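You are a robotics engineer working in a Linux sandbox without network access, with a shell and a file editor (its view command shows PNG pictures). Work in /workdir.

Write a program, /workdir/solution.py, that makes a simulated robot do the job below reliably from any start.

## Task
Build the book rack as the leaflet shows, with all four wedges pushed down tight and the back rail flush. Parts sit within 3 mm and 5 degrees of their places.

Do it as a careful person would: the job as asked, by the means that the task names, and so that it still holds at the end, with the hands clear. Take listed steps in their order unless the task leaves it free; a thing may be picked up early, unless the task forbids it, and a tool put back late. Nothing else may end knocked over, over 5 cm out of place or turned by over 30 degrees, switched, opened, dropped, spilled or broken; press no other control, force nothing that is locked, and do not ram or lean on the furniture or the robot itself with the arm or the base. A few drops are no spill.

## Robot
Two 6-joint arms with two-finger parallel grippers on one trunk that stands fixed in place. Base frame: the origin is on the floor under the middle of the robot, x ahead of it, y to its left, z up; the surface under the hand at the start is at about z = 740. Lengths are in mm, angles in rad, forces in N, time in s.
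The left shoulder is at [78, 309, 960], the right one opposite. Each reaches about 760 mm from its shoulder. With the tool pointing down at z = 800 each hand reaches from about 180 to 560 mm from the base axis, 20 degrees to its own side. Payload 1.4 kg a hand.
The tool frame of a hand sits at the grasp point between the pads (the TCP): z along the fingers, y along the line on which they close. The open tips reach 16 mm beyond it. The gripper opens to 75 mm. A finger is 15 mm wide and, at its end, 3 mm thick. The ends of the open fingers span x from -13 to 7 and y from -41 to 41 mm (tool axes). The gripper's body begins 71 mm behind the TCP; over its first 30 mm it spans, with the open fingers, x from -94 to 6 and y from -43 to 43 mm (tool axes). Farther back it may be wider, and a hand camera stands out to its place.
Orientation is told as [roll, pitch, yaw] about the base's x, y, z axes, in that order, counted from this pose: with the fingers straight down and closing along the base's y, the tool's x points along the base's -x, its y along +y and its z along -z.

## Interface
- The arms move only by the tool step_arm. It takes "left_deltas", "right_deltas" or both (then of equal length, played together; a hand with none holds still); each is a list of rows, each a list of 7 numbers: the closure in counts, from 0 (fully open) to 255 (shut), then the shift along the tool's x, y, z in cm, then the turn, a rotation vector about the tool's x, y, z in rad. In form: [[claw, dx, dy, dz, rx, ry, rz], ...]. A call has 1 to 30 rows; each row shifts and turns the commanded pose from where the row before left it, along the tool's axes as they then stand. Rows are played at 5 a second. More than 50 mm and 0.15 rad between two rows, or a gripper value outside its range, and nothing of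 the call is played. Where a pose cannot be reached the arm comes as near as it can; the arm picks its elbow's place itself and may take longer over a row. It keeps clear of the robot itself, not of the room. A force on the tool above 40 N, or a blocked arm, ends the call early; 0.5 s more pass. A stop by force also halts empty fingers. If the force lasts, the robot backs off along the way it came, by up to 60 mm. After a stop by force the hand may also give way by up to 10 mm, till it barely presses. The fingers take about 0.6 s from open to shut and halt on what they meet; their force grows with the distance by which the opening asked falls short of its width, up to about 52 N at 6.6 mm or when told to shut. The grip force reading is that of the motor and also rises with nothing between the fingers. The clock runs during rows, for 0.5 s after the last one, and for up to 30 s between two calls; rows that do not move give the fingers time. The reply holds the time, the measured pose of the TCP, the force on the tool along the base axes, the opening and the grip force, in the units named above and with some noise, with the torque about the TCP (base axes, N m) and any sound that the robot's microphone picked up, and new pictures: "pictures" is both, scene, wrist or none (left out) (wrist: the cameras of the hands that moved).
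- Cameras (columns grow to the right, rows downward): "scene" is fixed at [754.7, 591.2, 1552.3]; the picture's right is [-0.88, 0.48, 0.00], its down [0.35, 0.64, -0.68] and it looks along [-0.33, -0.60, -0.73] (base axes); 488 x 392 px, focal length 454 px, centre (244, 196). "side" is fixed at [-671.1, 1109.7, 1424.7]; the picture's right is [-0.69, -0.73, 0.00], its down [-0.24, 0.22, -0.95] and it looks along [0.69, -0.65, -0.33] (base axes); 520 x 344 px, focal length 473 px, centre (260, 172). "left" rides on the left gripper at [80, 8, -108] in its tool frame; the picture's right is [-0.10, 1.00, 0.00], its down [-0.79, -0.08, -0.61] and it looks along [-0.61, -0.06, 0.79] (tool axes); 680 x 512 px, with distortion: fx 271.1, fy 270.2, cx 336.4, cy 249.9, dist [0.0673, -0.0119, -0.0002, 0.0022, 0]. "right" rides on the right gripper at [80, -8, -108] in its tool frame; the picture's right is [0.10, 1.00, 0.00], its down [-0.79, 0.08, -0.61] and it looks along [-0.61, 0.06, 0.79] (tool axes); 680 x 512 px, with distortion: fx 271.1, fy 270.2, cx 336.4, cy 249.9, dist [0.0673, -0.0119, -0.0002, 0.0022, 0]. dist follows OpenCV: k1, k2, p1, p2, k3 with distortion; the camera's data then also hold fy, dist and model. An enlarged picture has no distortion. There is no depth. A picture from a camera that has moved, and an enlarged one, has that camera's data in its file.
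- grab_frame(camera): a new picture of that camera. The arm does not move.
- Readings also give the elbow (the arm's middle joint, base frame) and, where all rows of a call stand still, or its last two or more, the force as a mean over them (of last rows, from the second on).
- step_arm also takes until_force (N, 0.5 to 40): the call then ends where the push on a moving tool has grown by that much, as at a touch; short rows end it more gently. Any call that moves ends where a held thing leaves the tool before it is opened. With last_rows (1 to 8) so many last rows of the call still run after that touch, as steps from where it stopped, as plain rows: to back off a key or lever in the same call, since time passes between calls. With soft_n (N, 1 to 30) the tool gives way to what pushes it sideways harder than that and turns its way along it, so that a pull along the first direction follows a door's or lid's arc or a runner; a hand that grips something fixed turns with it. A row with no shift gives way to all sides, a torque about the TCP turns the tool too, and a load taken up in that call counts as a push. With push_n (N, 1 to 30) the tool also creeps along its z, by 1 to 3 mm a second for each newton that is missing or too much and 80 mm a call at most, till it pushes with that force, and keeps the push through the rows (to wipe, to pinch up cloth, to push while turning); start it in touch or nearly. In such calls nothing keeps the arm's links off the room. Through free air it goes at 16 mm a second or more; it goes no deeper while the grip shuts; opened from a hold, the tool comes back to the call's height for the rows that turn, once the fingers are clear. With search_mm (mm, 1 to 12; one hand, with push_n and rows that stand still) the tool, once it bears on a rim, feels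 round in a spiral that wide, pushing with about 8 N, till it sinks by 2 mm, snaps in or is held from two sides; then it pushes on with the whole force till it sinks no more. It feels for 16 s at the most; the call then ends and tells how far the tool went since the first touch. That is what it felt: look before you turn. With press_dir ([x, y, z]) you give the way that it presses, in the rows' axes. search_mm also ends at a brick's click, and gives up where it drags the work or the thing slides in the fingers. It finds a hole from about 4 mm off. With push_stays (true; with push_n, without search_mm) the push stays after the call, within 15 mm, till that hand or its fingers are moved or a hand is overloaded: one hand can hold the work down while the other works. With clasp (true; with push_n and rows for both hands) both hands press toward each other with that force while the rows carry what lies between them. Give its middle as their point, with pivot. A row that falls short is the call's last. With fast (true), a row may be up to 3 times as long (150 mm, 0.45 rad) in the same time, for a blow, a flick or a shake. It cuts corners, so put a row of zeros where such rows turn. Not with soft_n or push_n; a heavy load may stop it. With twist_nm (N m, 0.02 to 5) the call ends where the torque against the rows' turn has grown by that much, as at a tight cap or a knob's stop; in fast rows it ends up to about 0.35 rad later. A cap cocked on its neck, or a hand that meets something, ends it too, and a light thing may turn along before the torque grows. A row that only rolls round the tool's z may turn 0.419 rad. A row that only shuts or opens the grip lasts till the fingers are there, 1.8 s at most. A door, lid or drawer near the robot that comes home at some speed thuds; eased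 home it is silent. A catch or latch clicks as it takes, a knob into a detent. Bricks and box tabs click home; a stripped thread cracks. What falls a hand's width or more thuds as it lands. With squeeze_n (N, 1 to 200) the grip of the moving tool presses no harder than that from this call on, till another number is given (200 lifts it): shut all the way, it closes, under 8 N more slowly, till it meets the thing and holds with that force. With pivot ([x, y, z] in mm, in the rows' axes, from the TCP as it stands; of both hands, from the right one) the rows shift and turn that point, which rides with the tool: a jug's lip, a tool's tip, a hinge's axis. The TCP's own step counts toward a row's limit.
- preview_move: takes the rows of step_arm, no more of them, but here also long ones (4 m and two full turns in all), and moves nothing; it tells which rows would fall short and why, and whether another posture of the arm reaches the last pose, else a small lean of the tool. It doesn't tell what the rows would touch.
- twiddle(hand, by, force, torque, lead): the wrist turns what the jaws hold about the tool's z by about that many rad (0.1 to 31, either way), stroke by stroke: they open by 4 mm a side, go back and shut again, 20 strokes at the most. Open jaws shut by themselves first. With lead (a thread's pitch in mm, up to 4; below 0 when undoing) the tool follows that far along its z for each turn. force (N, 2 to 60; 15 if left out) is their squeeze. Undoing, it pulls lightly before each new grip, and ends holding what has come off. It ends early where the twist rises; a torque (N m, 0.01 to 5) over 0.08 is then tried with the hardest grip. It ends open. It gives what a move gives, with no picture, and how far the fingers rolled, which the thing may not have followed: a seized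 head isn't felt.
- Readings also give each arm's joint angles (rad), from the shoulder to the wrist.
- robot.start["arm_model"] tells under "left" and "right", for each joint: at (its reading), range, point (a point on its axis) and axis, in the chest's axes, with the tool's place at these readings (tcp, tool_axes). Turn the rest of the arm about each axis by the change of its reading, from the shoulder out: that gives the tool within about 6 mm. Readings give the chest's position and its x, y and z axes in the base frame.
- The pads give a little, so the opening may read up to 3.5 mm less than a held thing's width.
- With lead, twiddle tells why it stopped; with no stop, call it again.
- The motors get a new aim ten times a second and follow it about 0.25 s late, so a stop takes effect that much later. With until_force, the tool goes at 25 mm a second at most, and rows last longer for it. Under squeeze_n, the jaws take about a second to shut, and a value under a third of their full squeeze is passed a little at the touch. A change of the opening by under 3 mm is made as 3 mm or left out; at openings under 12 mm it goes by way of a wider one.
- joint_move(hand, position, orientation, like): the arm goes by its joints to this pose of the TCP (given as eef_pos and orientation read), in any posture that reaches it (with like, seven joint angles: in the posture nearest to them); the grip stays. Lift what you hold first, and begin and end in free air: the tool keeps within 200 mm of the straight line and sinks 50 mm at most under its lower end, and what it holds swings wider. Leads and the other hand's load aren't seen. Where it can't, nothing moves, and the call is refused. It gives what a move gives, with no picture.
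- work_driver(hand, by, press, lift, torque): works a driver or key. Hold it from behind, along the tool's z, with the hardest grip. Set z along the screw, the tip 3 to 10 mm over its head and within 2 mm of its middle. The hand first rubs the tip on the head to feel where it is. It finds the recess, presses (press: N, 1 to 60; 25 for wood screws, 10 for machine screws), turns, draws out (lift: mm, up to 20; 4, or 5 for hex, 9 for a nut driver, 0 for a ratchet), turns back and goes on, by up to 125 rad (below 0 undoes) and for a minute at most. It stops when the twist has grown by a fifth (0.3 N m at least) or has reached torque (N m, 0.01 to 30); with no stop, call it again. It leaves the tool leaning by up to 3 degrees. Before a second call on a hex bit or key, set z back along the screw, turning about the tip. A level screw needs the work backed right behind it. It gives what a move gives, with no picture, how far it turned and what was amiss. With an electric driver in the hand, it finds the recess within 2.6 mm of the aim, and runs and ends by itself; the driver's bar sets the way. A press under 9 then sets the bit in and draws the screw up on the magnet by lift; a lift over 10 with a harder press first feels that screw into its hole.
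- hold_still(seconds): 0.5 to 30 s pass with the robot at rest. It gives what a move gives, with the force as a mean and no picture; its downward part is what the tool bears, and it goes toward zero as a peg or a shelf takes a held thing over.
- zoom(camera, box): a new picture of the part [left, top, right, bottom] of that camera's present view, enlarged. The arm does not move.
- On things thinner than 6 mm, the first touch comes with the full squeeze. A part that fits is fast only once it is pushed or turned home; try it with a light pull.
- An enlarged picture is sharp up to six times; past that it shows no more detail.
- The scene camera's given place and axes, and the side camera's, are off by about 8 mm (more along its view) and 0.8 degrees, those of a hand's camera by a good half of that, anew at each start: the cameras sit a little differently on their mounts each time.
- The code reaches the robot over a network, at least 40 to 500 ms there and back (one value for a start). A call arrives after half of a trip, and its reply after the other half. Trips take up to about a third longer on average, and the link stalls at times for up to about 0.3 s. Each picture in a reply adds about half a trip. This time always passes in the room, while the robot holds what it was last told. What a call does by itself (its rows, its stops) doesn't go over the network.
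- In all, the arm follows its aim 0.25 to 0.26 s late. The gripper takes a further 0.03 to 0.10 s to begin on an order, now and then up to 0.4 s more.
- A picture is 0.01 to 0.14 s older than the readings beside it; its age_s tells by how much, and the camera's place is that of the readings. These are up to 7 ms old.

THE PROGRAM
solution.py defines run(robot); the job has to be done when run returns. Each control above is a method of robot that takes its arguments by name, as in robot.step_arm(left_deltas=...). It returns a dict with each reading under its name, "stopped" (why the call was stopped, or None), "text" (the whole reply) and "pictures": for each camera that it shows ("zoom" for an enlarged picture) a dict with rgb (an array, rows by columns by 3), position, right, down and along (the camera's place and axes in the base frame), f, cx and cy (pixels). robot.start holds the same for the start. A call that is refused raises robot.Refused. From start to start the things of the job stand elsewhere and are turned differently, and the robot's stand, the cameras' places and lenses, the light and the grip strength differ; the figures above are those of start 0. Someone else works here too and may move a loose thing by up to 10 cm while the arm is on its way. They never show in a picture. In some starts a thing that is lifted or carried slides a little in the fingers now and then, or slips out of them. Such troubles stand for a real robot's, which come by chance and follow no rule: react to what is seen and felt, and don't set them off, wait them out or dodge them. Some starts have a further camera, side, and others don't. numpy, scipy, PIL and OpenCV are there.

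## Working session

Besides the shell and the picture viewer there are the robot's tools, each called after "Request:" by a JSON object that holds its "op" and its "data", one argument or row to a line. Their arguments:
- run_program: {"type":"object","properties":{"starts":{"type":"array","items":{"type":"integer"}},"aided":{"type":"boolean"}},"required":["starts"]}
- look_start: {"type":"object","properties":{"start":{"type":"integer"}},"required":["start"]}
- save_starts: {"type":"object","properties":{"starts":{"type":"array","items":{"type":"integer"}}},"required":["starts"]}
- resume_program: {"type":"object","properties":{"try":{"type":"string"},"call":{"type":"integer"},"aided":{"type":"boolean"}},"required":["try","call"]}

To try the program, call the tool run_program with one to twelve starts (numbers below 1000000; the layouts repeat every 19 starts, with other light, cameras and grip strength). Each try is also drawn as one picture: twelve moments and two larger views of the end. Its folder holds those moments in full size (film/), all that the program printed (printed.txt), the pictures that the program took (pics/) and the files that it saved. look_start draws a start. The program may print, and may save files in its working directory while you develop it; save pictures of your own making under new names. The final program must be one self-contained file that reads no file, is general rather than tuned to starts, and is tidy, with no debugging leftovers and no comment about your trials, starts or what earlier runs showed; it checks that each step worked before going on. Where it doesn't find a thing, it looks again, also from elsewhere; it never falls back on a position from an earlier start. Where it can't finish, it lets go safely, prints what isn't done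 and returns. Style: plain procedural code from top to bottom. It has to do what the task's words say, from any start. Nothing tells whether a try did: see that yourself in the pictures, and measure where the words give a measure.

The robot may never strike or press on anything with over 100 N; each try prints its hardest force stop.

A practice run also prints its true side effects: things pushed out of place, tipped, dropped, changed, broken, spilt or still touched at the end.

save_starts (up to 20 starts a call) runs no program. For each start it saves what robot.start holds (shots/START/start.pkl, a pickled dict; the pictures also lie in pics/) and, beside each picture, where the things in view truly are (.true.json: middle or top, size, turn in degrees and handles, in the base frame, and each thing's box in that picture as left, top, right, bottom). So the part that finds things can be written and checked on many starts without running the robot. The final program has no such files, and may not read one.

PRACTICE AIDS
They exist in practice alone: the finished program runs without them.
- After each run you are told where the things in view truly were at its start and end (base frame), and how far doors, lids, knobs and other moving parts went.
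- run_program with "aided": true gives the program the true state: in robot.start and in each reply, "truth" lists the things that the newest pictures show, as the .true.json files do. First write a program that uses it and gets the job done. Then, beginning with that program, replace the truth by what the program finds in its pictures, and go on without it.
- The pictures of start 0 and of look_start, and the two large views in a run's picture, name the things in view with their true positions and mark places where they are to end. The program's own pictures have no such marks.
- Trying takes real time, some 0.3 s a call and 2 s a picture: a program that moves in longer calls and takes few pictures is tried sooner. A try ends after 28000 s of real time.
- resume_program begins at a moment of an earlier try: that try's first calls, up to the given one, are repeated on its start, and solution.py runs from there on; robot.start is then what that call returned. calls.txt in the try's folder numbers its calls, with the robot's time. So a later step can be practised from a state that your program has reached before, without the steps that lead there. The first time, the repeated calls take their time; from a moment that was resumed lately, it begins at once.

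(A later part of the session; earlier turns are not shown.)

```bash
cd /workdir; ls; ls src dev runs; wc -l src/*.py; cat src/a_geo.py
```

```text
dev
pics
runs
shots
solution.py
src
start0
dev:
__pycache__
b1.pkl
build.sh
bundle.py
cal1.py
cal11.pkl
cal2.py
cal3.py
cal4.py
cal5.py
cal6.py
cal8.pkl
col.py
dbg.py
dv.py
ed.py
fing.py
fing2.py
geo.py
hook.py
kin.py
kin2.py
kp.py
lay.py
lay2.py
lg.py
model0.py
model1.py
mont.py
reach.py
rv.py
s.sh
sol.py
t1.py
t2.py
t3.py
t4.py
t5.py
t6.py
t7.py

runs:
002_start9
003_start9
004_start9
005_start0
006_start11
006_start8
007_start8
008_start11
008_start8
009_start8
010_start8
011_start16
011_start3
012_start16
012_start3
013_start16
013_start3
014_start3
015_start3
016_start3
017_start3
018_start16
018_start3
018_start7
019_start16

src:
a_geo.py
b_arm.py
c_filter.py
d_vision.py
e_motion.py
f_steps.py
g_hands.py
h_steps.py
  195 src/a_geo.py
   44 src/b_arm.py
  126 src/c_filter.py
  357 src/d_vision.py
  225 src/e_motion.py
   82 src/f_steps.py
  106 src/g_hands.py
  116 src/h_steps.py
 1251 total
"""Builds the book rack: shelf, two end boards, four wedges, divider, back rail.

The arms are soft and their readings are some degrees off, so a Kalman filter holds the pose of every
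part, camera and arm. Each picture corrects it by matching the edges of the parts' known shapes.
Lengths are in mm. A pose is a 4 x 4 matrix, a twist is (shift, rotation vector).
"""
import cv2
import numpy as np
from numpy.linalg import inv, norm, solve
from scipy.spatial.transform import Rotation

cv2.setNumThreads(1)

TABLE = 740.0
DEG = np.pi / 180
HANDS = ("left", "right")
SIDE = {"left": 1, "right": -1}
OTHER = {"left": "right", "right": "left"}


class Trouble(Exception):
    """A step did not work out."""


# ---------------------------------------------------------------- poses

def pose(axes, place):
    M = np.eye(4)
    M[:3, :3], M[:3, 3] = axes, place
    return M


def shift(x=0.0, y=0.0, z=0.0):
    return pose(np.eye(3), (x, y, z))


def turn(x=0.0, y=0.0, z=0.0):
    """The pose of a rotation vector given in degrees."""
    return expo(np.array([0, 0, 0, x, y, z]) * DEG)


def skew(w):
    return np.array([[0, -w[2], w[1]], [w[2], 0, -w[0]], [-w[1], w[0], 0]])


def expo(twist):
    a, W = norm(twist[3:]) + 1e-5, skew(twist[3:])
    b, c = (1 - np.cos(a)) / a ** 2, (a - np.sin(a)) / a ** 3
    return pose(cv2.Rodrigues(np.array(twist[3:], float))[0], (np.eye(3) + b * W + c * W @ W) @ twist[:3])


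def rotvec(M):
    return Rotation.from_matrix(M[:3, :3]).as_rotvec()


def twist_of(M):
    w = rotvec(M)
    W = skew(w)
    return np.r_[(np.eye(3) - W / 2 + W @ W / 12) @ M[:3, 3], w]


def adjoint(M):
    A = np.zeros((6, 6))
    A[:3, :3] = A[3:, 3:] = M[:3, :3]
    A[:3, 3:] = skew(M[:3, 3]) @ M[:3, :3]
    return A


def apply(M, points):
    return np.asarray(points) @ M[:3, :3].T + M[:3, 3]


def blend(A, B, share):
    """The pose that lies this share of the straight way from A to B."""
    axes = A[:3, :3] @ Rotation.from_rotvec(share * rotvec(inv(A) @ B)).as_matrix()
    return pose(axes, A[:3, 3] + share * (B[:3, 3] - A[:3, 3]))


def apart(A, B):
    """Distance in mm and angle in degrees between two poses."""
    return norm(A[:3, 3] - B[:3, 3]), norm(rotvec(inv(A) @ B)) / DEG


def yaw_of(M):
    return np.arctan2(-M[0, 1], M[1, 1]) / DEG


# ---------------------------------------------------------------- shapes
# Axes of every part as it sits in the rack: x to the back, y along the shelf, z up from its lowest point.

def loft(*tubes):
    """Faces and edges of a solid. A tube is a row of cross-sections; the first is the outline, the others are holes."""
    outline = tubes[0]
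    cap = np.cross(outline[0], np.roll(outline[0], -1, 0)).sum(0)
    sense = np.sign(cap @ (outline[-1, 0] - outline[0, 0]))
    cap = sense * cap / norm(cap)
    faces = [([t[0] for t in tubes], -cap), ([t[-1] for t in tubes], cap)]
    edges = []
    for t in tubes:
        u = np.roll(t, -1, 1)
        n = sense * np.cross(u[:-1] - t[:-1], t[1:] - t[:-1])
        n /= norm(n, axis=2, keepdims=True)
        for j in range(t.shape[1]):
            normals = [-cap, *n[:, j], cap]
            edges += [(t[i, j], u[i, j], normals[i], normals[i + 1]) for i in range(len(t))]
            for i in range(len(t) - 1):
                faces.append(([np.array([t[i, j], u[i, j], u[i + 1, j], t[i + 1, j]])], n[i, j]))
                edges.append((t[i, j], t[i + 1, j], n[i, j], n[i, j - 1]))
    return faces, edges


def prism(axes, low, high, outline, *holes):
    """An anticlockwise outline in the plane of the first two axes, drawn out along the third."""
    E = np.eye(3)[["xyz".index(a) for a in axes]]
    loops = [outline] + [h[::-1] for h in holes]
    return loft(*[np.array([[(*p, level) for p in loop] for level in (low, high)]) @ E for loop in loops])


def rect(x0, x1, y0, y1):
    return [(x0, y0), (x1, y0), (x1, y1), (x0, y1)]


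def block(x0, x1, y0, y1, z0, z1):
    return prism("xyz", z0, z1, rect(x0, x1, y0, y1))


def shape(solids, boxes=(), wooden=True):
    """Faces hide things, edges are matched in pictures, boxes and the points on the edges serve to keep clear."""
    edges = np.array([e for s in solids for e in s[1]])
    dots = np.vstack([np.linspace(a, b, int(norm(b - a) / 14) + 2) for a, b in edges[:, :2]])
    dots = dots[np.unique(np.round(dots / 5), axis=0, return_index=True)[1]]
    return {"faces": [f for s in solids for f in s[0]], "edges": edges, "dots": dots,
            "boxes": np.array(boxes, float).reshape(-1, 3, 2), "wooden": wooden}


def joined(*placed):
    """One shape out of several, each shifted to its place."""
    solids = [([([loop + M[:3, 3] for loop in loops], n) for loops, n in s["faces"]], s["edges"] + np.outer((1, 1, 0, 0), M[:3, 3]))
              for s, M in placed]
    return shape(solids, np.vstack([s["boxes"] + M[:3, 3:] for s, M in placed]))


def shelf_shape():
    half = [(60, 110), (46, 110), (46, 153.5), (44.5, 155), (19.5, 155), (18, 153.5), (18, 110)]
    end = half + [(-x, y) for x, y in half[::-1]]
    holes = [rect(x - 5.45, x + 5.45, y - 8.25, y + 8.25) for x in (-32, 32) for y in (-131, 131)]
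    plate = prism("xyz", 25, 39, end + [(-x, -y) for x, y in end], rect(-25.5, 25.5, -6.4, 6.4), *holes)
    runners = [block(x - 6, x + 6, -110, 110, 0, 25) for x in (-49.5, 49.5)]
    return shape([plate] + runners, [(-60, 60, -110, 110, 0, 39), (-46, -18, -155, 155, 25, 39), (18, 46, -155, 155, 25, 39)])


def board_shape():
    outline = [(-66, 0), (-39, 0), (-30, 11), (30, 11), (39, 0), (66, 0), (66, 120), (56, 120), (56, 105.7), (42, 105.7), (42, 120),
               (27.5, 120), (-52, 97), (-66, 84)]
    boxes = [(x, 66, -7.5, 7.5, 0, z) for x, z in ((-66, 97), (-45, 104), (-20, 112), (5, 120))]
    return shape([prism("xzy", -7.5, 7.5, outline, rect(17.3, 46.7, 23.7, 40), rect(-46.7, -17.3, 23.7, 40))], boxes)


def divider_shape():
    outline = [(-60, 11), (-25, 11), (-25, 0), (25, 0), (25, 11), (60, 11), (60, 91), (56, 91), (56, 77), (42, 77), (42, 91),
               (27.3, 91), (-45, 69), (-60, 56)]
    return shape([prism("xzy", -6, 6, outline)], [(x, 60, -6, 6, 11, z) for x, z in ((-60, 70), (-35, 81), (0, 91))])


def rail_shape():
    notches = [p for y, w in ((-117.5, 8.5), (0, 6.8), (117.5, 8.5)) for p in ((y - w, 0), (y - w, 14.5), (y + w, 14.5), (y + w, 0))]
    return shape([prism("yzx", -6, 6, [(-139, 0)] + notches + [(139, 0), (139, 28), (-139, 28)])], [(-6, 6, -139, 139, 0, 28)])


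def finger_solid(side, gap=0.0):
    """A finger in the axes of the tool, from its tip to its base."""
    sizes = [(15.92, 1.52, 5.23, 0.46, 2.2), (14.71, -4.81, 5.97, 0.07, 2.88), (0.9, -17.16, 6.31, 0.08, 5.12),
             (-12.29, -28.96, 6.38, 0.85, 7.45), (-20.47, -36.4, 6.47, 1.34, 10.73), (-40.94, -54.78, 6.47, 2.6, 19.38),
             (-49.17, -68.03, 6.51, 3.11, 22.78), (-57, -94, 6.5, 3.5, 23.7), (-71, -94, 6.5, 3.5, 24)]
    return loft(np.array([[(x, side * (y + gap / 2), z) for x, y in rect(*size)] for z, *size in sizes]))


FINGERS = {side: shape([finger_solid(side)]) for side in (1, -1)}
OPEN_FINGERS = shape([finger_solid(1, 75), finger_solid(-1, 75)], wooden=False)
OPEN_FINGERS["edges"] = OPEN_FINGERS["edges"][OPEN_FINGERS["edges"][:, :2, 2].min(1) > -45]
LINK = shape([block(-45, 45, -45, 45, -15, 115)], [(-45, 45, -45, 45, -15, 115)])
PALM_BOXES = [(-94, 6, -43, 43, -101, -66), (-74, -14, -30, 30, -200, -101)]
PALM = shape([block(*b) for b in PALM_BOXES + [(-14, 94, -12, 12, -122, -94)]], PALM_BOXES)
STAND_BOXES = [(-80, 80, -28, 28, 0, 17.3), (-80, 80, -668.5, -542, 0, 17.3), (-195, -155, -170, 30, 0, 27.3)]
STANDS = shape([block(*b) for b in STAND_BOXES], STAND_BOXES)
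SHELF, BOARD, DIVIDER, RAIL = shelf_shape(), board_shape(), divider_shape(), rail_shape()
WEDGE = shape([prism("yzx", -5, 5, [(-5.7, 0), (5.7, 0), (10, 76), (-10, 76)])], [(-5, 5, -10, 10, 0, 76)])
WEDGES = ["wedge %d" % i for i in range(1, 5)]

# The kit as it comes: each part's shape and its place in the stands, counted from under the left board.
KIT = {"left board": (BOARD, shift(0, 0, 6)), "right board": (BOARD, shift(0, -570, 6)), "divider": (DIVIDER, shift(0, -640, 7.5)),
       **{name: (WEDGE, shift(-175, -145 + 50 * i, 4)) for i, name in enumerate(WEDGES)}}
FULL_STANDS = joined((STANDS, np.eye(4)), *KIT.values())
```

```bash
cd /workdir; cat src/b_arm.py src/c_filter.py
```

```text
# ---------------------------------------------------------------- arm geometry

JOINTS = [0, 1, 3, 4, 5, 6]
JOINT_POINTS = np.array([[0, 0, 919], [20, 0, 960], [20, 0, 1224], [265, 0, 1284], [304.5, 0, 1210], [265, 0, 1174.7]])
JOINT_AXES = np.array([[0, 0, 1], [0, 1, 0], [0, 1, 0], [0, 1, 0], [-1, 0, 0], [0, 0, -1.0]])
JOINT_ZERO = np.array([0, 0, 90, 90, 90, 0]) * DEG
JOINT_RANGE = np.array([[-2.58, 3.01], [-1.53, 2.05], [0.035, 3.05], [-1.536, 1.536], [0.035, 3.1], [-2.059, 2.059]])
DOWN = np.diag([-1.0, 1, -1, 1])
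UPPER_ARM, FOREARM = 264.0, np.hypot(245, 60)


def forward(hand, q):
    """The tool's pose at these joint angles, each joint's twist, and a point on each joint."""
    M = shift(60, 300 * SIDE[hand])
    twists, points = np.zeros((6, 6)), np.zeros((6, 3))
    for i in range(6):
        axis = JOINT_AXES[i] * (1 if i in (1, 2, 3) else -SIDE[hand])
        points[i], along = apply(M, JOINT_POINTS[i]), M[:3, :3] @ axis
        twists[:, i] = np.r_[skew(points[i]) @ along, along]
        R = cv2.Rodrigues(axis * (q[i] - JOINT_ZERO[i]))[0]
        M = M @ pose(R, JOINT_POINTS[i] - R @ JOINT_POINTS[i])
    return M @ shift(221, 0, 1043.7) @ DOWN, twists, points


def inverse(hand, M):
    """Joint angles for a tool pose, and the room left to stretch the arm, in mm (below 0: out of reach)."""
    wrist = apply(M, (-44, 0, -166.3)) - (60, 300 * SIDE[hand], 960)
    swing = np.arctan2(wrist[1], wrist[0])
    R = (turn(z=-swing / DEG) @ M @ DOWN)[:3, :3]
    pitch, roll, spin = np.arctan2(R[0, 2], R[2, 2]), -np.arcsin(np.clip(R[1, 2], -1, 1)), np.arctan2(R[1, 0], R[1, 1])
    out, up = np.hypot(*wrist[:2]) - 20 + 74 * np.sin(pitch), wrist[2] + 74 * np.cos(pitch)
    span = np.hypot(out, up)
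    bend = np.arccos(np.clip((span ** 2 - UPPER_ARM ** 2 - FOREARM ** 2) / (2 * UPPER_ARM * FOREARM), -1, 1))
    shoulder = np.arctan2(out, up) - np.arctan2(FOREARM * np.sin(bend), UPPER_ARM + FOREARM * np.cos(bend))
    elbow = bend - np.arctan2(245, 60)
    s = SIDE[hand]
    return JOINT_ZERO + [-s * swing, shoulder, elbow, pitch - shoulder - elbow, s * roll, s * spin], UPPER_ARM + FOREARM - span


def reading(reply, hand):
    axes = Rotation.from_euler("xyz", reply[hand + "_orientation"]).as_matrix()
    return pose(axes, reply[hand + "_eef_pos"]) @ DOWN


# ---------------------------------------------------------------- what is known of the world
# Every thing has six unknowns: a pose on its parent, or for an arm the errors of its joint readings.

things = {}
arms = {}
session = {}


def spread(x, y, z, rx, ry, rz):
    """A covariance from standard deviations in mm and degrees."""
    return np.diag([x, y, z, rx * DEG, ry * DEG, rz * DEG]) ** 2


def believe(name, cov, **facts):
    """Enters a thing or replaces what is known of it."""
    if name not in things:
        things[name] = {"at": slice(6 * len(things), 6 * len(things) + 6), "parent": None, "shape": None,
                        "play": np.zeros((6, 6))}
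        session["cov"] = np.pad(session["cov"], (0, 6))
    things[name].update(facts)
    at = things[name]["at"]
    session["cov"][at, :] = session["cov"][:, at] = 0
    session["cov"][at, at] = cov


def doubt(name, cov, keep=1.0):
    """Adds doubt to a thing, after scaling the old doubt down to this share."""
    at = things[name]["at"]
    session["cov"][at, :] *= keep
    session["cov"][:, at] *= keep
    session["cov"][at, at] += cov


def frame(name):
    """A thing's pose in the room, and how its twist there depends on the unknowns."""
    if name is None:
        return np.eye(4), np.zeros((6, len(session["cov"])))
    if name in HANDS:
        base, J = frame(name + " base")
        M, twists, _ = forward(name, arms[name]["q"] + joint_error(name))
        J[:, things[name + " offset"]["at"]] = J[:, things[name + " slack"]["at"]] = adjoint(base) @ twists
        return base @ M, J
    M, J = frame(things[name]["parent"])
    M = M @ things[name]["pose"]
    J[:, things[name]["at"]] = adjoint(M)
    return M, J


def where(name):
    return frame(name)[0]


def joint_error(hand):
    return things[hand + " offset"]["angles"] + things[hand + " slack"]["angles"]


def relative(name, origin):
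    """A thing's pose as seen from another, and how its own twist depends on the unknowns."""
    (M, J), (C, K) = frame(name), frame(origin)
    return inv(C) @ M, adjoint(inv(M)) @ (J - K)


def correct(name, origin, best, information):
    """Kalman update: the thing stands at this pose as seen from the origin, on evidence of this weight."""
    J = relative(name, origin)[1]
    PJ = session["cov"] @ J.T
    S = J @ PJ
    for _ in range(2):
        step = PJ @ solve(S, twist_of(inv(relative(name, origin)[0]) @ best))
        for t in things.values():
            if "angles" in t:
                t["angles"] = t["angles"] + step[t["at"]]
            else:
                t["pose"] = t["pose"] @ expo(step[t["at"]])
    cov = session["cov"] - PJ @ solve(np.eye(6) + information @ S, information) @ PJ.T
    session["cov"] = (cov + cov.T) / 2


SLACK = np.diag(np.array([0.2, 0.12, 0.15, 0.2, 0.2, 0.2]) * DEG) ** 2


def note_tool(hand, tool):
    """Takes in a reading of the tool's pose. The farther an arm has moved, the less is left of its passing errors."""
    q = inverse(hand, tool)[0]
    moved = max(0, norm(q - arms[hand]["q"]) - 0.002)
    keep = np.exp(-moved / 0.5 - 0.15 * min(1, moved / 0.01))
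    things[hand + " slack"]["angles"] *= keep
    doubt(hand + " slack", SLACK * (1 - keep ** 2), keep)
    arms[hand]["q"] = q


def note(reply):
    for hand in HANDS:
        note_tool(hand, reading(reply, hand))
        arms[hand]["opening"] = reply[hand + "_opening"]
    return reply


def camera_pose(picture):
    u, _, v = np.linalg.svd(np.c_[picture["right"], picture["down"], picture["along"]])
    return pose(u @ v, picture["position"])


def begin(robot):
    """Sets up the arms and cameras from the first readings."""
    things.clear()
    arms.clear()
    start = robot.start
    session.update(robot=robot, cov=np.zeros((0, 0)), dice=np.random.default_rng(0), lenses={})
    for hand in HANDS:
        tool = reading(start, hand)
        arms[hand] = {"q": inverse(hand, tool)[0], "command": tool, "claw": 0, "holds": None,
                      "way": np.zeros(6), "lead": np.outer([-1, 1], [0.45, 1.4, 1.2, 1.2, 1.1, 0.8]) * DEG}
        arms[hand]["aim"] = arms[hand]["q"]
        believe(hand + " base", spread(8, 8, 8, 0.4, 0.4, 0.4), pose=np.eye(4))
        believe(hand + " offset", np.diag(np.array([0.8, 0.8, 0.8, 3.5, 2, 2]) * DEG) ** 2, angles=np.zeros(6))
        believe(hand + " slack", SLACK, angles=np.zeros(6))
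        mount = arms[hand]["mount"] = inv(tool) @ camera_pose(start["pictures"][hand])
        believe(hand + " camera", spread(3.5, 3.5, 7, 0.4, 0.4, 0.4), parent=hand, pose=mount)
    for name, picture in start["pictures"].items():
        session["lenses"][name] = {key: picture[key] for key in ("f", "cx", "cy")} | {"size": picture["rgb"].shape[1::-1]}
        if name not in HANDS:
            believe(name + " camera", spread(7, 7, 11, 0.7, 0.7, 0.7), pose=camera_pose(picture))
    note(start)
```

```bash
cd /workdir; cat src/d_vision.py
```

```text
# ---------------------------------------------------------------- seeing

TONES = np.array([[1 / 3, 1 / 3, 1 / 3], [1.73, -1.73, 0], [1, 1, -2]], np.float32)
NEAREST, FEW_MARKS, GOOD_FIT, SURE_FIT = 30, 10, 0.5, 0.6
ON_TABLE = spread(3, 3, 0, 0, 0, 1.5)


def view_of(camera, picture):
    """A picture without distortion, as brightness, red against green and yellow against blue."""
    K = np.array([[picture["f"], 0, picture["cx"] - 0.5], [0, picture.get("fy", picture["f"]), picture["cy"] - 0.5], [0, 0, 1]])
    rgb = np.ascontiguousarray(picture["rgb"])
    if "dist" in picture:
        lens, K = K, K @ np.diag([1.09, 1.09, 1])
        rgb = cv2.undistort(rgb, lens, np.array(picture["dist"], float), None, K)
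    tones = np.log(rgb.astype(np.float32) + 12) @ TONES.T
    return {"camera": camera + " camera", "rgb": rgb, "K": K, "tones": cv2.GaussianBlur(tones, (0, 0), 0.8), "slopes": {},
            "log": [],  # DEV
            "robot": np.zeros(rgb.shape[:2], np.float32)}


def project(view, P):
    return P[..., :2] / np.maximum(P[..., 2:], 1) * np.diag(view["K"])[:2] + view["K"][:2, 2]


def across(view, P, D):
    """The unit normals, in the picture, of edges through the points P along D."""
    d = project(view, P + D) - project(view, P)
    return d[..., ::-1] * (-1, 1) / (norm(d, axis=-1, keepdims=True) + 1e-9)


def lookup(image, U):
    """The image's values at these pixels; zero outside of it."""
    flat = U.reshape(-1, U.shape[-2], 2).astype(np.float32)
    values = np.concatenate([cv2.remap(image, flat[i:i + 30000], None, cv2.INTER_LINEAR) for i in range(0, len(flat), 30000)])
    return values.reshape(U.shape[:-1] + image.shape[2:])


def gripper_solids(tool, opening):
    return [(FINGERS[s], tool @ shift(y=s * opening / 2)) for s in (1, -1)] + [(PALM, tool)]


def link_solids(hand, q):
    """Rough boxes round the upper arm, the forearm and the wrist."""
    base = where(hand + " base")
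    tool, twists, joints = forward(hand, q + joint_error(hand))
    joints, side = apply(base, [*joints[1:4], apply(tool, (-44, 0, -166))]), base[:3, :3] @ twists[3:, 1]
    return [(LINK, pose(np.c_[np.cross(side, b - a) / norm(b - a) * deep, side * wide, (b - a) / 100], a))
            for a, b, deep, wide in zip(joints, joints[1:], (1, 1, 1.4), (1, 1, 1.4))]


def robot_solids(hand):
    return gripper_solids(where(hand), arms[hand]["opening"]) + link_solids(hand, arms[hand]["q"])


def before_lens(loop):
    """The part of a polygon, in the camera's axes, that lies ahead of the lens."""
    if loop[:, 2].min() >= NEAREST:
        return loop
    corners = []
    for a, b in zip(loop, np.roll(loop, -1, 0)):
        if a[2] >= NEAREST:
            corners.append(a)
        if (a[2] >= NEAREST) != (b[2] >= NEAREST):
            corners.append(a + (b - a) * (NEAREST - a[2]) / (b[2] - a[2]))
    return np.array(corners)


def nearness(view, solids):
    """One over the depth of the nearest of these solids, at each pixel."""
    height, width = view["rgb"].shape[:2]
    K, camera = view["K"], inv(where(view["camera"]))
    near = np.zeros((height, width), np.float32)
    xs, ys = (np.arange(width) - K[0, 2]) / K[0, 0], (np.arange(height) - K[1, 2]) / K[1, 1]
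    for solid, M in solids:
        M = camera @ M
        for loops, normal in solid["faces"]:
            normal = M[:3, :3] @ normal
            level = normal @ apply(M, loops[0][0])
            if level > -1e-3:
                continue
            loops = [loop for loop in (before_lens(apply(M, loop)) for loop in loops) if len(loop)]
            if not loops:
                continue
            U = [project(view, loop) for loop in loops]
            (x0, y0), (x1, y1) = np.maximum(U[0].min(0), 0).astype(int), np.minimum(U[0].max(0) + 2, (width, height)).astype(int)
            if x1 > x0 and y1 > y0:
                inside = np.zeros((y1 - y0, x1 - x0), np.uint8)
                cv2.fillPoly(inside, [np.round((u - (x0, y0)) * 16).astype(np.int32) for u in U], 1, shift=4)
                plane = (normal[0] * xs[x0:x1] + normal[1] * ys[y0:y1, None] + normal[2]) / level
                near[y0:y1, x0:x1] = np.maximum(near[y0:y1, x0:x1], np.minimum(plane, 1 / loops[0][:, 2].min()) * inside)
    return near


def parts():
    return [name for name, t in things.items() if t["shape"] is not None]


def marks_on(solid, counts):
    """Points spread over a shape's edges, so many on each, with the edge's direction, faces and number."""
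    E = solid["edges"]
    edge = np.repeat(np.arange(len(E)), counts)
    share = (np.arange(len(edge)) - np.repeat(np.cumsum(counts) - counts, counts) + 0.5) / counts[edge]
    along = (E[:, 1] - E[:, 0])[edge]
    return {"point": E[edge, 0] + along * share[:, None], "along": along / norm(along, axis=1, keepdims=True),
            "faces": E[edge, 2:], "edge": edge, "worth": (0.7 + 0.3 * counts[edge]) ** -0.5}


def pick(marks, chosen):
    return {key: values[chosen] for key, values in marks.items()}


def visible_marks(view, solid, M, near):
    """The marks on the outlines and creases of a shape at M, in the camera's axes, that nothing hides.

    Where a mark has bare table on one side, "wood" tells on which side of it the part lies."""
    E = solid["edges"]
    A, B = apply(M, E[:, 0]), apply(M, E[:, 1])
    facing = -np.einsum("efi,ei->ef", E[:, 2:] @ M[:3, :3].T, (A + B) / norm(A + B, axis=1, keepdims=True))
    shows = (facing[:, 0] * facing[:, 1] < 0) | ((facing.min(1) > 0.13) & (np.sum(E[:, 2] * E[:, 3], 1) < 0.6))
    shows &= np.maximum(A[:, 2], B[:, 2]) > NEAREST
    marks = marks_on(solid, np.minimum(norm(project(view, A) - project(view, B), axis=1) / 6 + 0.3, 150).astype(int) * shows)
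    P = apply(M, marks["point"])
    U = project(view, P)
    inside = (P[:, 2] > NEAREST) & (U > 4).all(1) & (U < np.array(near.shape[::-1]) - 5).all(1)
    N = across(view, P, marks["along"] @ M[:3, :3].T)

    def near_at(offset):
        V = np.round(U + offset * N).astype(int) * inside[:, None]
        return near[V[:, 1], V[:, 0]]

    marks["rim"] = (facing.min(1) < 0)[marks["edge"]]
    marks["wood"] = ((near_at(2) > 0).astype(int) - (near_at(-2) > 0)) * solid["wooden"]
    return pick(marks, inside & (near_at(0) * (P[:, 2] - 1.5) < 1))


def edge_score(view, marks, poses, blur):
    """For each pose in the camera's axes, how strongly the picture shows edges where the marks fall."""
    if blur not in view["slopes"]:
        tones = cv2.GaussianBlur(view["tones"], (0, 0), blur)
        gx, gy = cv2.Sobel(tones, -1, 1, 0) * blur, cv2.Sobel(tones, -1, 0, 1) * blur
        free = view["robot"] == 0
        view["slopes"][blur] = [(a * b) @ np.ones(3, np.float32) * free for a, b in ((gx, gx), (gx, 2 * gy), (gy, gy))]
    points, along, faces = (marks[key].astype(np.float32) for key in ("point", "along", "faces"))
    scores = []
    for i in range(0, len(poses), 250):
        M = poses[i:i + 250, :3].astype(np.float32)
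        rows = (view["K"].astype(np.float32) @ M).transpose(1, 0, 2)
        (u, v, w), (du, dv, dw) = rows[..., :3] @ points.T + rows[..., 3:], rows[..., :3] @ along.T
        u, v = u / np.maximum(w, 1), v / np.maximum(w, 1)
        nx, ny = v * dw - dv, du - u * dw
        xx, xy, yy = (cv2.remap(image, u, v, cv2.INTER_LINEAR) for image in view["slopes"][blur])
        slope = np.sqrt(np.abs(xx * nx * nx + xy * nx * ny + yy * ny * ny) / (nx * nx + ny * ny + 1e-9))
        eye = -np.einsum("nij,ni->nj", M[..., :3], M[..., 3])
        front = np.logical_or(*[eye @ faces[:, k].T > np.sum(points * faces[:, k], 1) for k in (0, 1)])
        scores.append((np.minimum(slope, 1.5) * front) @ marks["worth"].astype(np.float32))
    return np.concatenate(scores)


def scatter(poses, cov, count):
    """Random poses round these."""
    dice = session["dice"]
    twists = dice.multivariate_normal(np.zeros(6), cov, count, method="eigh", check_valid="ignore")
    steps = np.tile(np.eye(4), (count, 1, 1))
    steps[:, :3, :3] = Rotation.from_rotvec(twists[:, 3:]).as_matrix()
    steps[:, :3, 3] = twists[:, :3] + np.cross(twists[:, 3:], twists[:, :3]) / 2
    return np.concatenate([poses, poses[dice.integers(len(poses), size=count)] @ steps])


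def climb(view, marks, poses, cov, blurs):
    """The best pose among these and ever closer random ones round the best."""
    marks = pick(marks, session["dice"].permutation(len(marks["edge"]))[:160])
    for blur in blurs:
        poses = poses[np.argsort(-edge_score(view, marks, poses, blur))[:max(12, len(poses) // 150)]]
        cov = cov / 7
        best, poses = poses[0], scatter(poses, cov, 60 * len(poses))
    return best


def nearest_edges(view, U, N, wood, reach):
    """How far along its normal each mark lies from the likeliest edge within reach, and that edge's strength."""
    steps = np.arange(-reach - 2, reach + 3)
    grid = U[:, None, None] + N[:, None, None] * steps[:, None] + (N[:, ::-1] * (-1, 1))[:, None, None] * np.array([-2, 0, 2])[:, None, None]
    line = lookup(view["tones"], grid).mean(1)
    change = line[:, 2:] - line[:, :-2]
    slope = norm(change, axis=2) * np.where(wood[:, None] == 0, 1, np.clip(wood[:, None] * change[..., 1] / 0.06, 0, 1))
    before, here, after = slope[:, :-2], slope[:, 1:-1], slope[:, 2:]
    merit = np.sqrt(here) * (here >= after) * (here > before) * np.exp(-(steps[2:-2] / reach) ** 2)
    at = np.arange(len(U)), merit.argmax(1)
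    fine = 0.5 * (before[at] - after[at]) / np.minimum(before[at] - 2 * here[at] + after[at], -1e-6)
    return steps[2:-2][at[1]] + np.clip(fine, -0.5, 0.5), here[at] * (merit[at] > 0)


def pixel_rates(view, marks, M):
    """The marks' pixels and normals, and how far a twist of the thing moves each along its normal."""
    P = apply(M, marks["point"])
    N, f = across(view, P, marks["along"] @ M[:3, :3].T), view["K"][0, 0]
    rate = (np.c_[N, -np.sum(N * P[:, :2], 1) / P[:, 2]] * f / P[:, 2:]) @ M[:3, :3]
    return project(view, P), N, np.c_[rate, np.cross(marks["point"], rate)], f / P[:, 2]


def snap(view, marks, M, expected, cov):
    """Draws a pose onto the picture's edges. Gives it, the weight of the evidence and the share of marks that fit."""
    alike = 0.7 + 0.3 * np.bincount(marks["edge"])[marks["edge"]]
    for reach in (6, 5, 4, 3, 3, 3):
        U, N, rates, scale = pixel_rates(view, marks, M)
        miss, strength = nearest_edges(view, U, N, marks["wood"], reach)
        weight = np.clip(strength / 0.15, 0, 1) / (1 + (3 * miss / reach) ** 2) ** 2 / (0.3 ** 2 + (0.2 * scale) ** 2) / alike
        information = rates.T @ (rates * weight[:, None])
        pull = cov @ rates.T @ (weight * miss) - twist_of(inv(expected) @ M)
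        M = M @ expo(solve(np.eye(6) + cov @ information, pull))
    fits = (np.abs(miss) < 1 + 0.3 * scale) & (strength > 0.07)
    return M, information, np.average(fits, weights=np.where(marks["rim"], 1, 0.25) / np.sqrt(alike))


def match(view, name, close=np.zeros((6, 6)), enough=GOOD_FIT):
    """Fits one part in a view and corrects the filter. Gives the share of its edges that fit, or None if it is out of sight.

    close is the weight of what a search has already found in this view. The part counts as moved by its play
    only if that fits clearly better."""
    solid, camera = things[name]["shape"], where(view["camera"])
    expected, J = relative(name, view["camera"])
    others = np.maximum(view["robot"], nearness(view, [(things[n]["shape"], where(n)) for n in parts() if n != name]))

    def marks_at(M):
        return visible_marks(view, solid, M, np.maximum(others, cv2.erode(nearness(view, [(solid, camera @ M)]), None)))

    def best_fit(cov):
        rough = solve(np.eye(6) + cov @ close, cov)
        blur = np.sqrt(np.percentile(np.sum(rates @ rough * rates, 1), 90))
        fits = [snap(view, marks, expected, expected, cov)]
        if blur > 1.5 and fits[0][2] < 0.95:
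            count, blurs = (16000, (3, 3, 2, 1.2, 1.2)) if blur > 25 else (5000, (3, 2, 1.2, 1.2)) if blur > 8 else (1200, (1.2, 1.2, 1.2))
            guess = climb(view, marks, scatter(expected[None], rough * 1.5, count), rough, blurs)
            new_marks = marks_at(guess)
            if len(new_marks["edge"]) >= max(FEW_MARKS, len(marks["edge"]) / 2):
                fits.append(snap(view, new_marks, guess, expected, cov))
        M, information, fit = fits[-1] if fits[-1][2] > fits[0][2] + 0.03 else fits[0]
        step = twist_of(inv(expected) @ M)
        view["log"].append((name, len(marks["edge"]), round(blur, 1), round(fit, 2), 0, round(step @ solve(cov, step))))  # DEV
        return M, information, fit * (step @ solve(cov, step) < 60)

    marks = marks_at(expected)
    if len(marks["edge"]) < FEW_MARKS:
        return None
    rates, cov = pixel_rates(view, marks, expected)[2], J @ session["cov"] @ J.T
    M, information, fit = best_fit(cov)
    for play, poor in ((things[name]["play"], 0.85), (things[name]["play"] * 16, 0.75)):
        if fit < poor and play.any() and len(rates) > 25:
            moved = best_fit(cov + play)
            if moved[2] > max(fit + 0.08 + 2 / len(rates), poor - 0.2):
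                doubt(name, play)
                M, information, fit = moved
                view["log"].append(("MOVED", 0, 0, 0, 0, 0))  # DEV
    if fit > enough:
        correct(name, view["camera"], M, information)
    return fit


def match_all(view):
    """Fits every part, those that fill most of the picture first."""
    camera, empty = inv(where(view["camera"])), np.zeros_like(view["robot"])
    size = {n: len(visible_marks(view, things[n]["shape"], camera @ where(n), empty)["edge"]) for n in parts()}
    return {n: match(view, n) if size[n] >= FEW_MARKS else None for n in sorted(size, key=size.get, reverse=True)}


def mask_robot(view):
    view["robot"] = cv2.dilate(nearness(view, robot_solids("left") + robot_solids("right")), None, iterations=3)
    return view


def match_fingers(hand, picture):
    """Finds where the camera sits on a hand from the open fingers in its picture."""
    view = view_of(hand, picture)
    believe("fingers", spread(0.3, 0.3, 0.3, 0.05, 0.05, 0.05), parent=hand, pose=np.eye(4), shape=OPEN_FINGERS)
    fit = match(view, "fingers")
    things["fingers"]["shape"] = None
    session["view"] = view  # DEV
    return fit is not None and fit > GOOD_FIT


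def turned(rests, most=180, step=3):
    """These resting poses, turned every way about the upright."""
    return [turn(z=yaw) @ rest for rest in rests for yaw in np.arange(-most, most, step)]


def candidates(view, solid, rests, region):
    """The resting poses on a grid over the table at which the picture shows wood that no known part accounts for."""
    tones, camera = view["tones"], inv(where(view["camera"]))
    table = np.median(tones[tones[..., 1] <= np.percentile(tones[..., 1], 8)], 0)
    known = nearness(view, [(things[n]["shape"], where(n)) for n in parts()]) > 0
    wood = ((tones[..., 1] > table[1] + 0.33) & (tones[..., 2] > table[2] + 0.22) & ~known).astype(np.uint8)
    wood = cv2.dilate(cv2.morphologyEx(wood, cv2.MORPH_OPEN, None), None).astype(np.float32)
    wood = np.maximum(wood, 0.75 * known, dtype=np.float32)
    x, y = np.meshgrid(np.arange(*region[0], 6), np.arange(*region[1], 6))
    spots = np.c_[x.ravel(), y.ravel(), np.full(x.size, TABLE)].astype(np.float32)
    middles, halves = solid["boxes"].mean(2), np.diff(solid["boxes"])[..., 0] / 2
    cores = np.vstack([middles + np.maximum(halves - 6, 0) * (sx, sy, sz) for sx in (-1, 0, 1) for sy in (-1, -0.5, 0, 0.5, 1) for sz in (-1, 1)])
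    cores = session["dice"].permutation(np.unique(cores, axis=0))[:40]
    poses, seen_from = [], apply(camera, spots)
    for M in rests:
        left, offsets = np.arange(len(spots)), apply(M, cores) @ camera[:3, :3].T
        for count, least in ((2, 0.3), (6, 0.6), (len(cores), 0.82)):
            if len(left):
                left = left[lookup(wood, project(view, seen_from[left] + offsets[:count, None])).mean(0) > least]
        poses += [camera @ shift(*spot) @ M for spot in spots[left]]
    return session["dice"].permutation(poses)[:30000]


def find(view, name, solid, rests, region):
    """Searches a region of the table for a part in any of these resting poses, and enters it if it is there."""
    if name in things:
        things[name]["shape"] = None
    poses, camera = candidates(view, solid, rests, region), where(view["camera"])
    lengths = norm(solid["edges"][:, 1] - solid["edges"][:, 0], axis=1)
    marks = marks_on(solid, np.round(lengths * 160 / lengths.sum() + 0.1).astype(int))
    if len(poses):
        poses = poses[np.argsort(-edge_score(view, marks, poses, 2))]
    for _ in range(4):
        if not len(poses):
            break
        flat = adjoint(pose((camera @ poses[0])[:3, :3].T, (0, 0, 0)))
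        best = climb(view, marks, poses[:1], flat @ spread(10, 10, 0, 0, 0, 5) @ flat.T, (2, 2, 1.2, 1.2))
        believe(name, flat @ spread(50, 50, 0.2, 0.1, 0.1, 10) @ flat.T, parent=None, pose=camera @ best, shape=solid,
                play=flat @ ON_TABLE @ flat.T)
        if (match(view, name, inv(spread(3, 3, 3, 1, 1, 1)), SURE_FIT) or 0) > SURE_FIT:
            return True
        things[name]["shape"] = None
        poses = poses[norm(poses[:, :3, 3] - poses[0, :3, 3], axis=1) > 25]
    return False


def photograph(camera, points=None):
    """A new view, enlarged round some points in the room if any are given."""
    robot, lens = session["robot"], session["lenses"][camera]
    if points is not None:
        P, size = apply(inv(where(camera + " camera")), points), np.array(lens["size"])
        U = np.clip(P[:, :2] / np.maximum(P[:, 2:], 1) * lens["f"] + (lens["cx"], lens["cy"]), 0, size)
        share = np.clip(np.max((np.ptp(U, axis=0) + 30) / size), 0.25, 1)
        corner = np.clip((U.min(0) + U.max(0) - share * size) / 2, 0, (1 - share) * size)
    if points is None or share > 0.85:
        picture = robot.grab_frame(camera=camera)["pictures"][camera]
    else:
        picture = robot.zoom(camera=camera, box=[int(u) for u in (*corner, *(corner + share * size))])["pictures"]["zoom"]
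    if camera in HANDS:
        note_tool(camera, camera_pose(picture) @ inv(arms[camera]["mount"]))
    return mask_robot(view_of(camera, picture))


def look(camera, points=None):
    """Takes a picture and fits the parts in it. Gives the share of each part's edges that fit."""
    view = photograph(camera, points)
    session["view"] = view  # DEV
    return match_all(view)


def shows(camera, name):
    return (look(camera)[name] or 0) > GOOD_FIT
```

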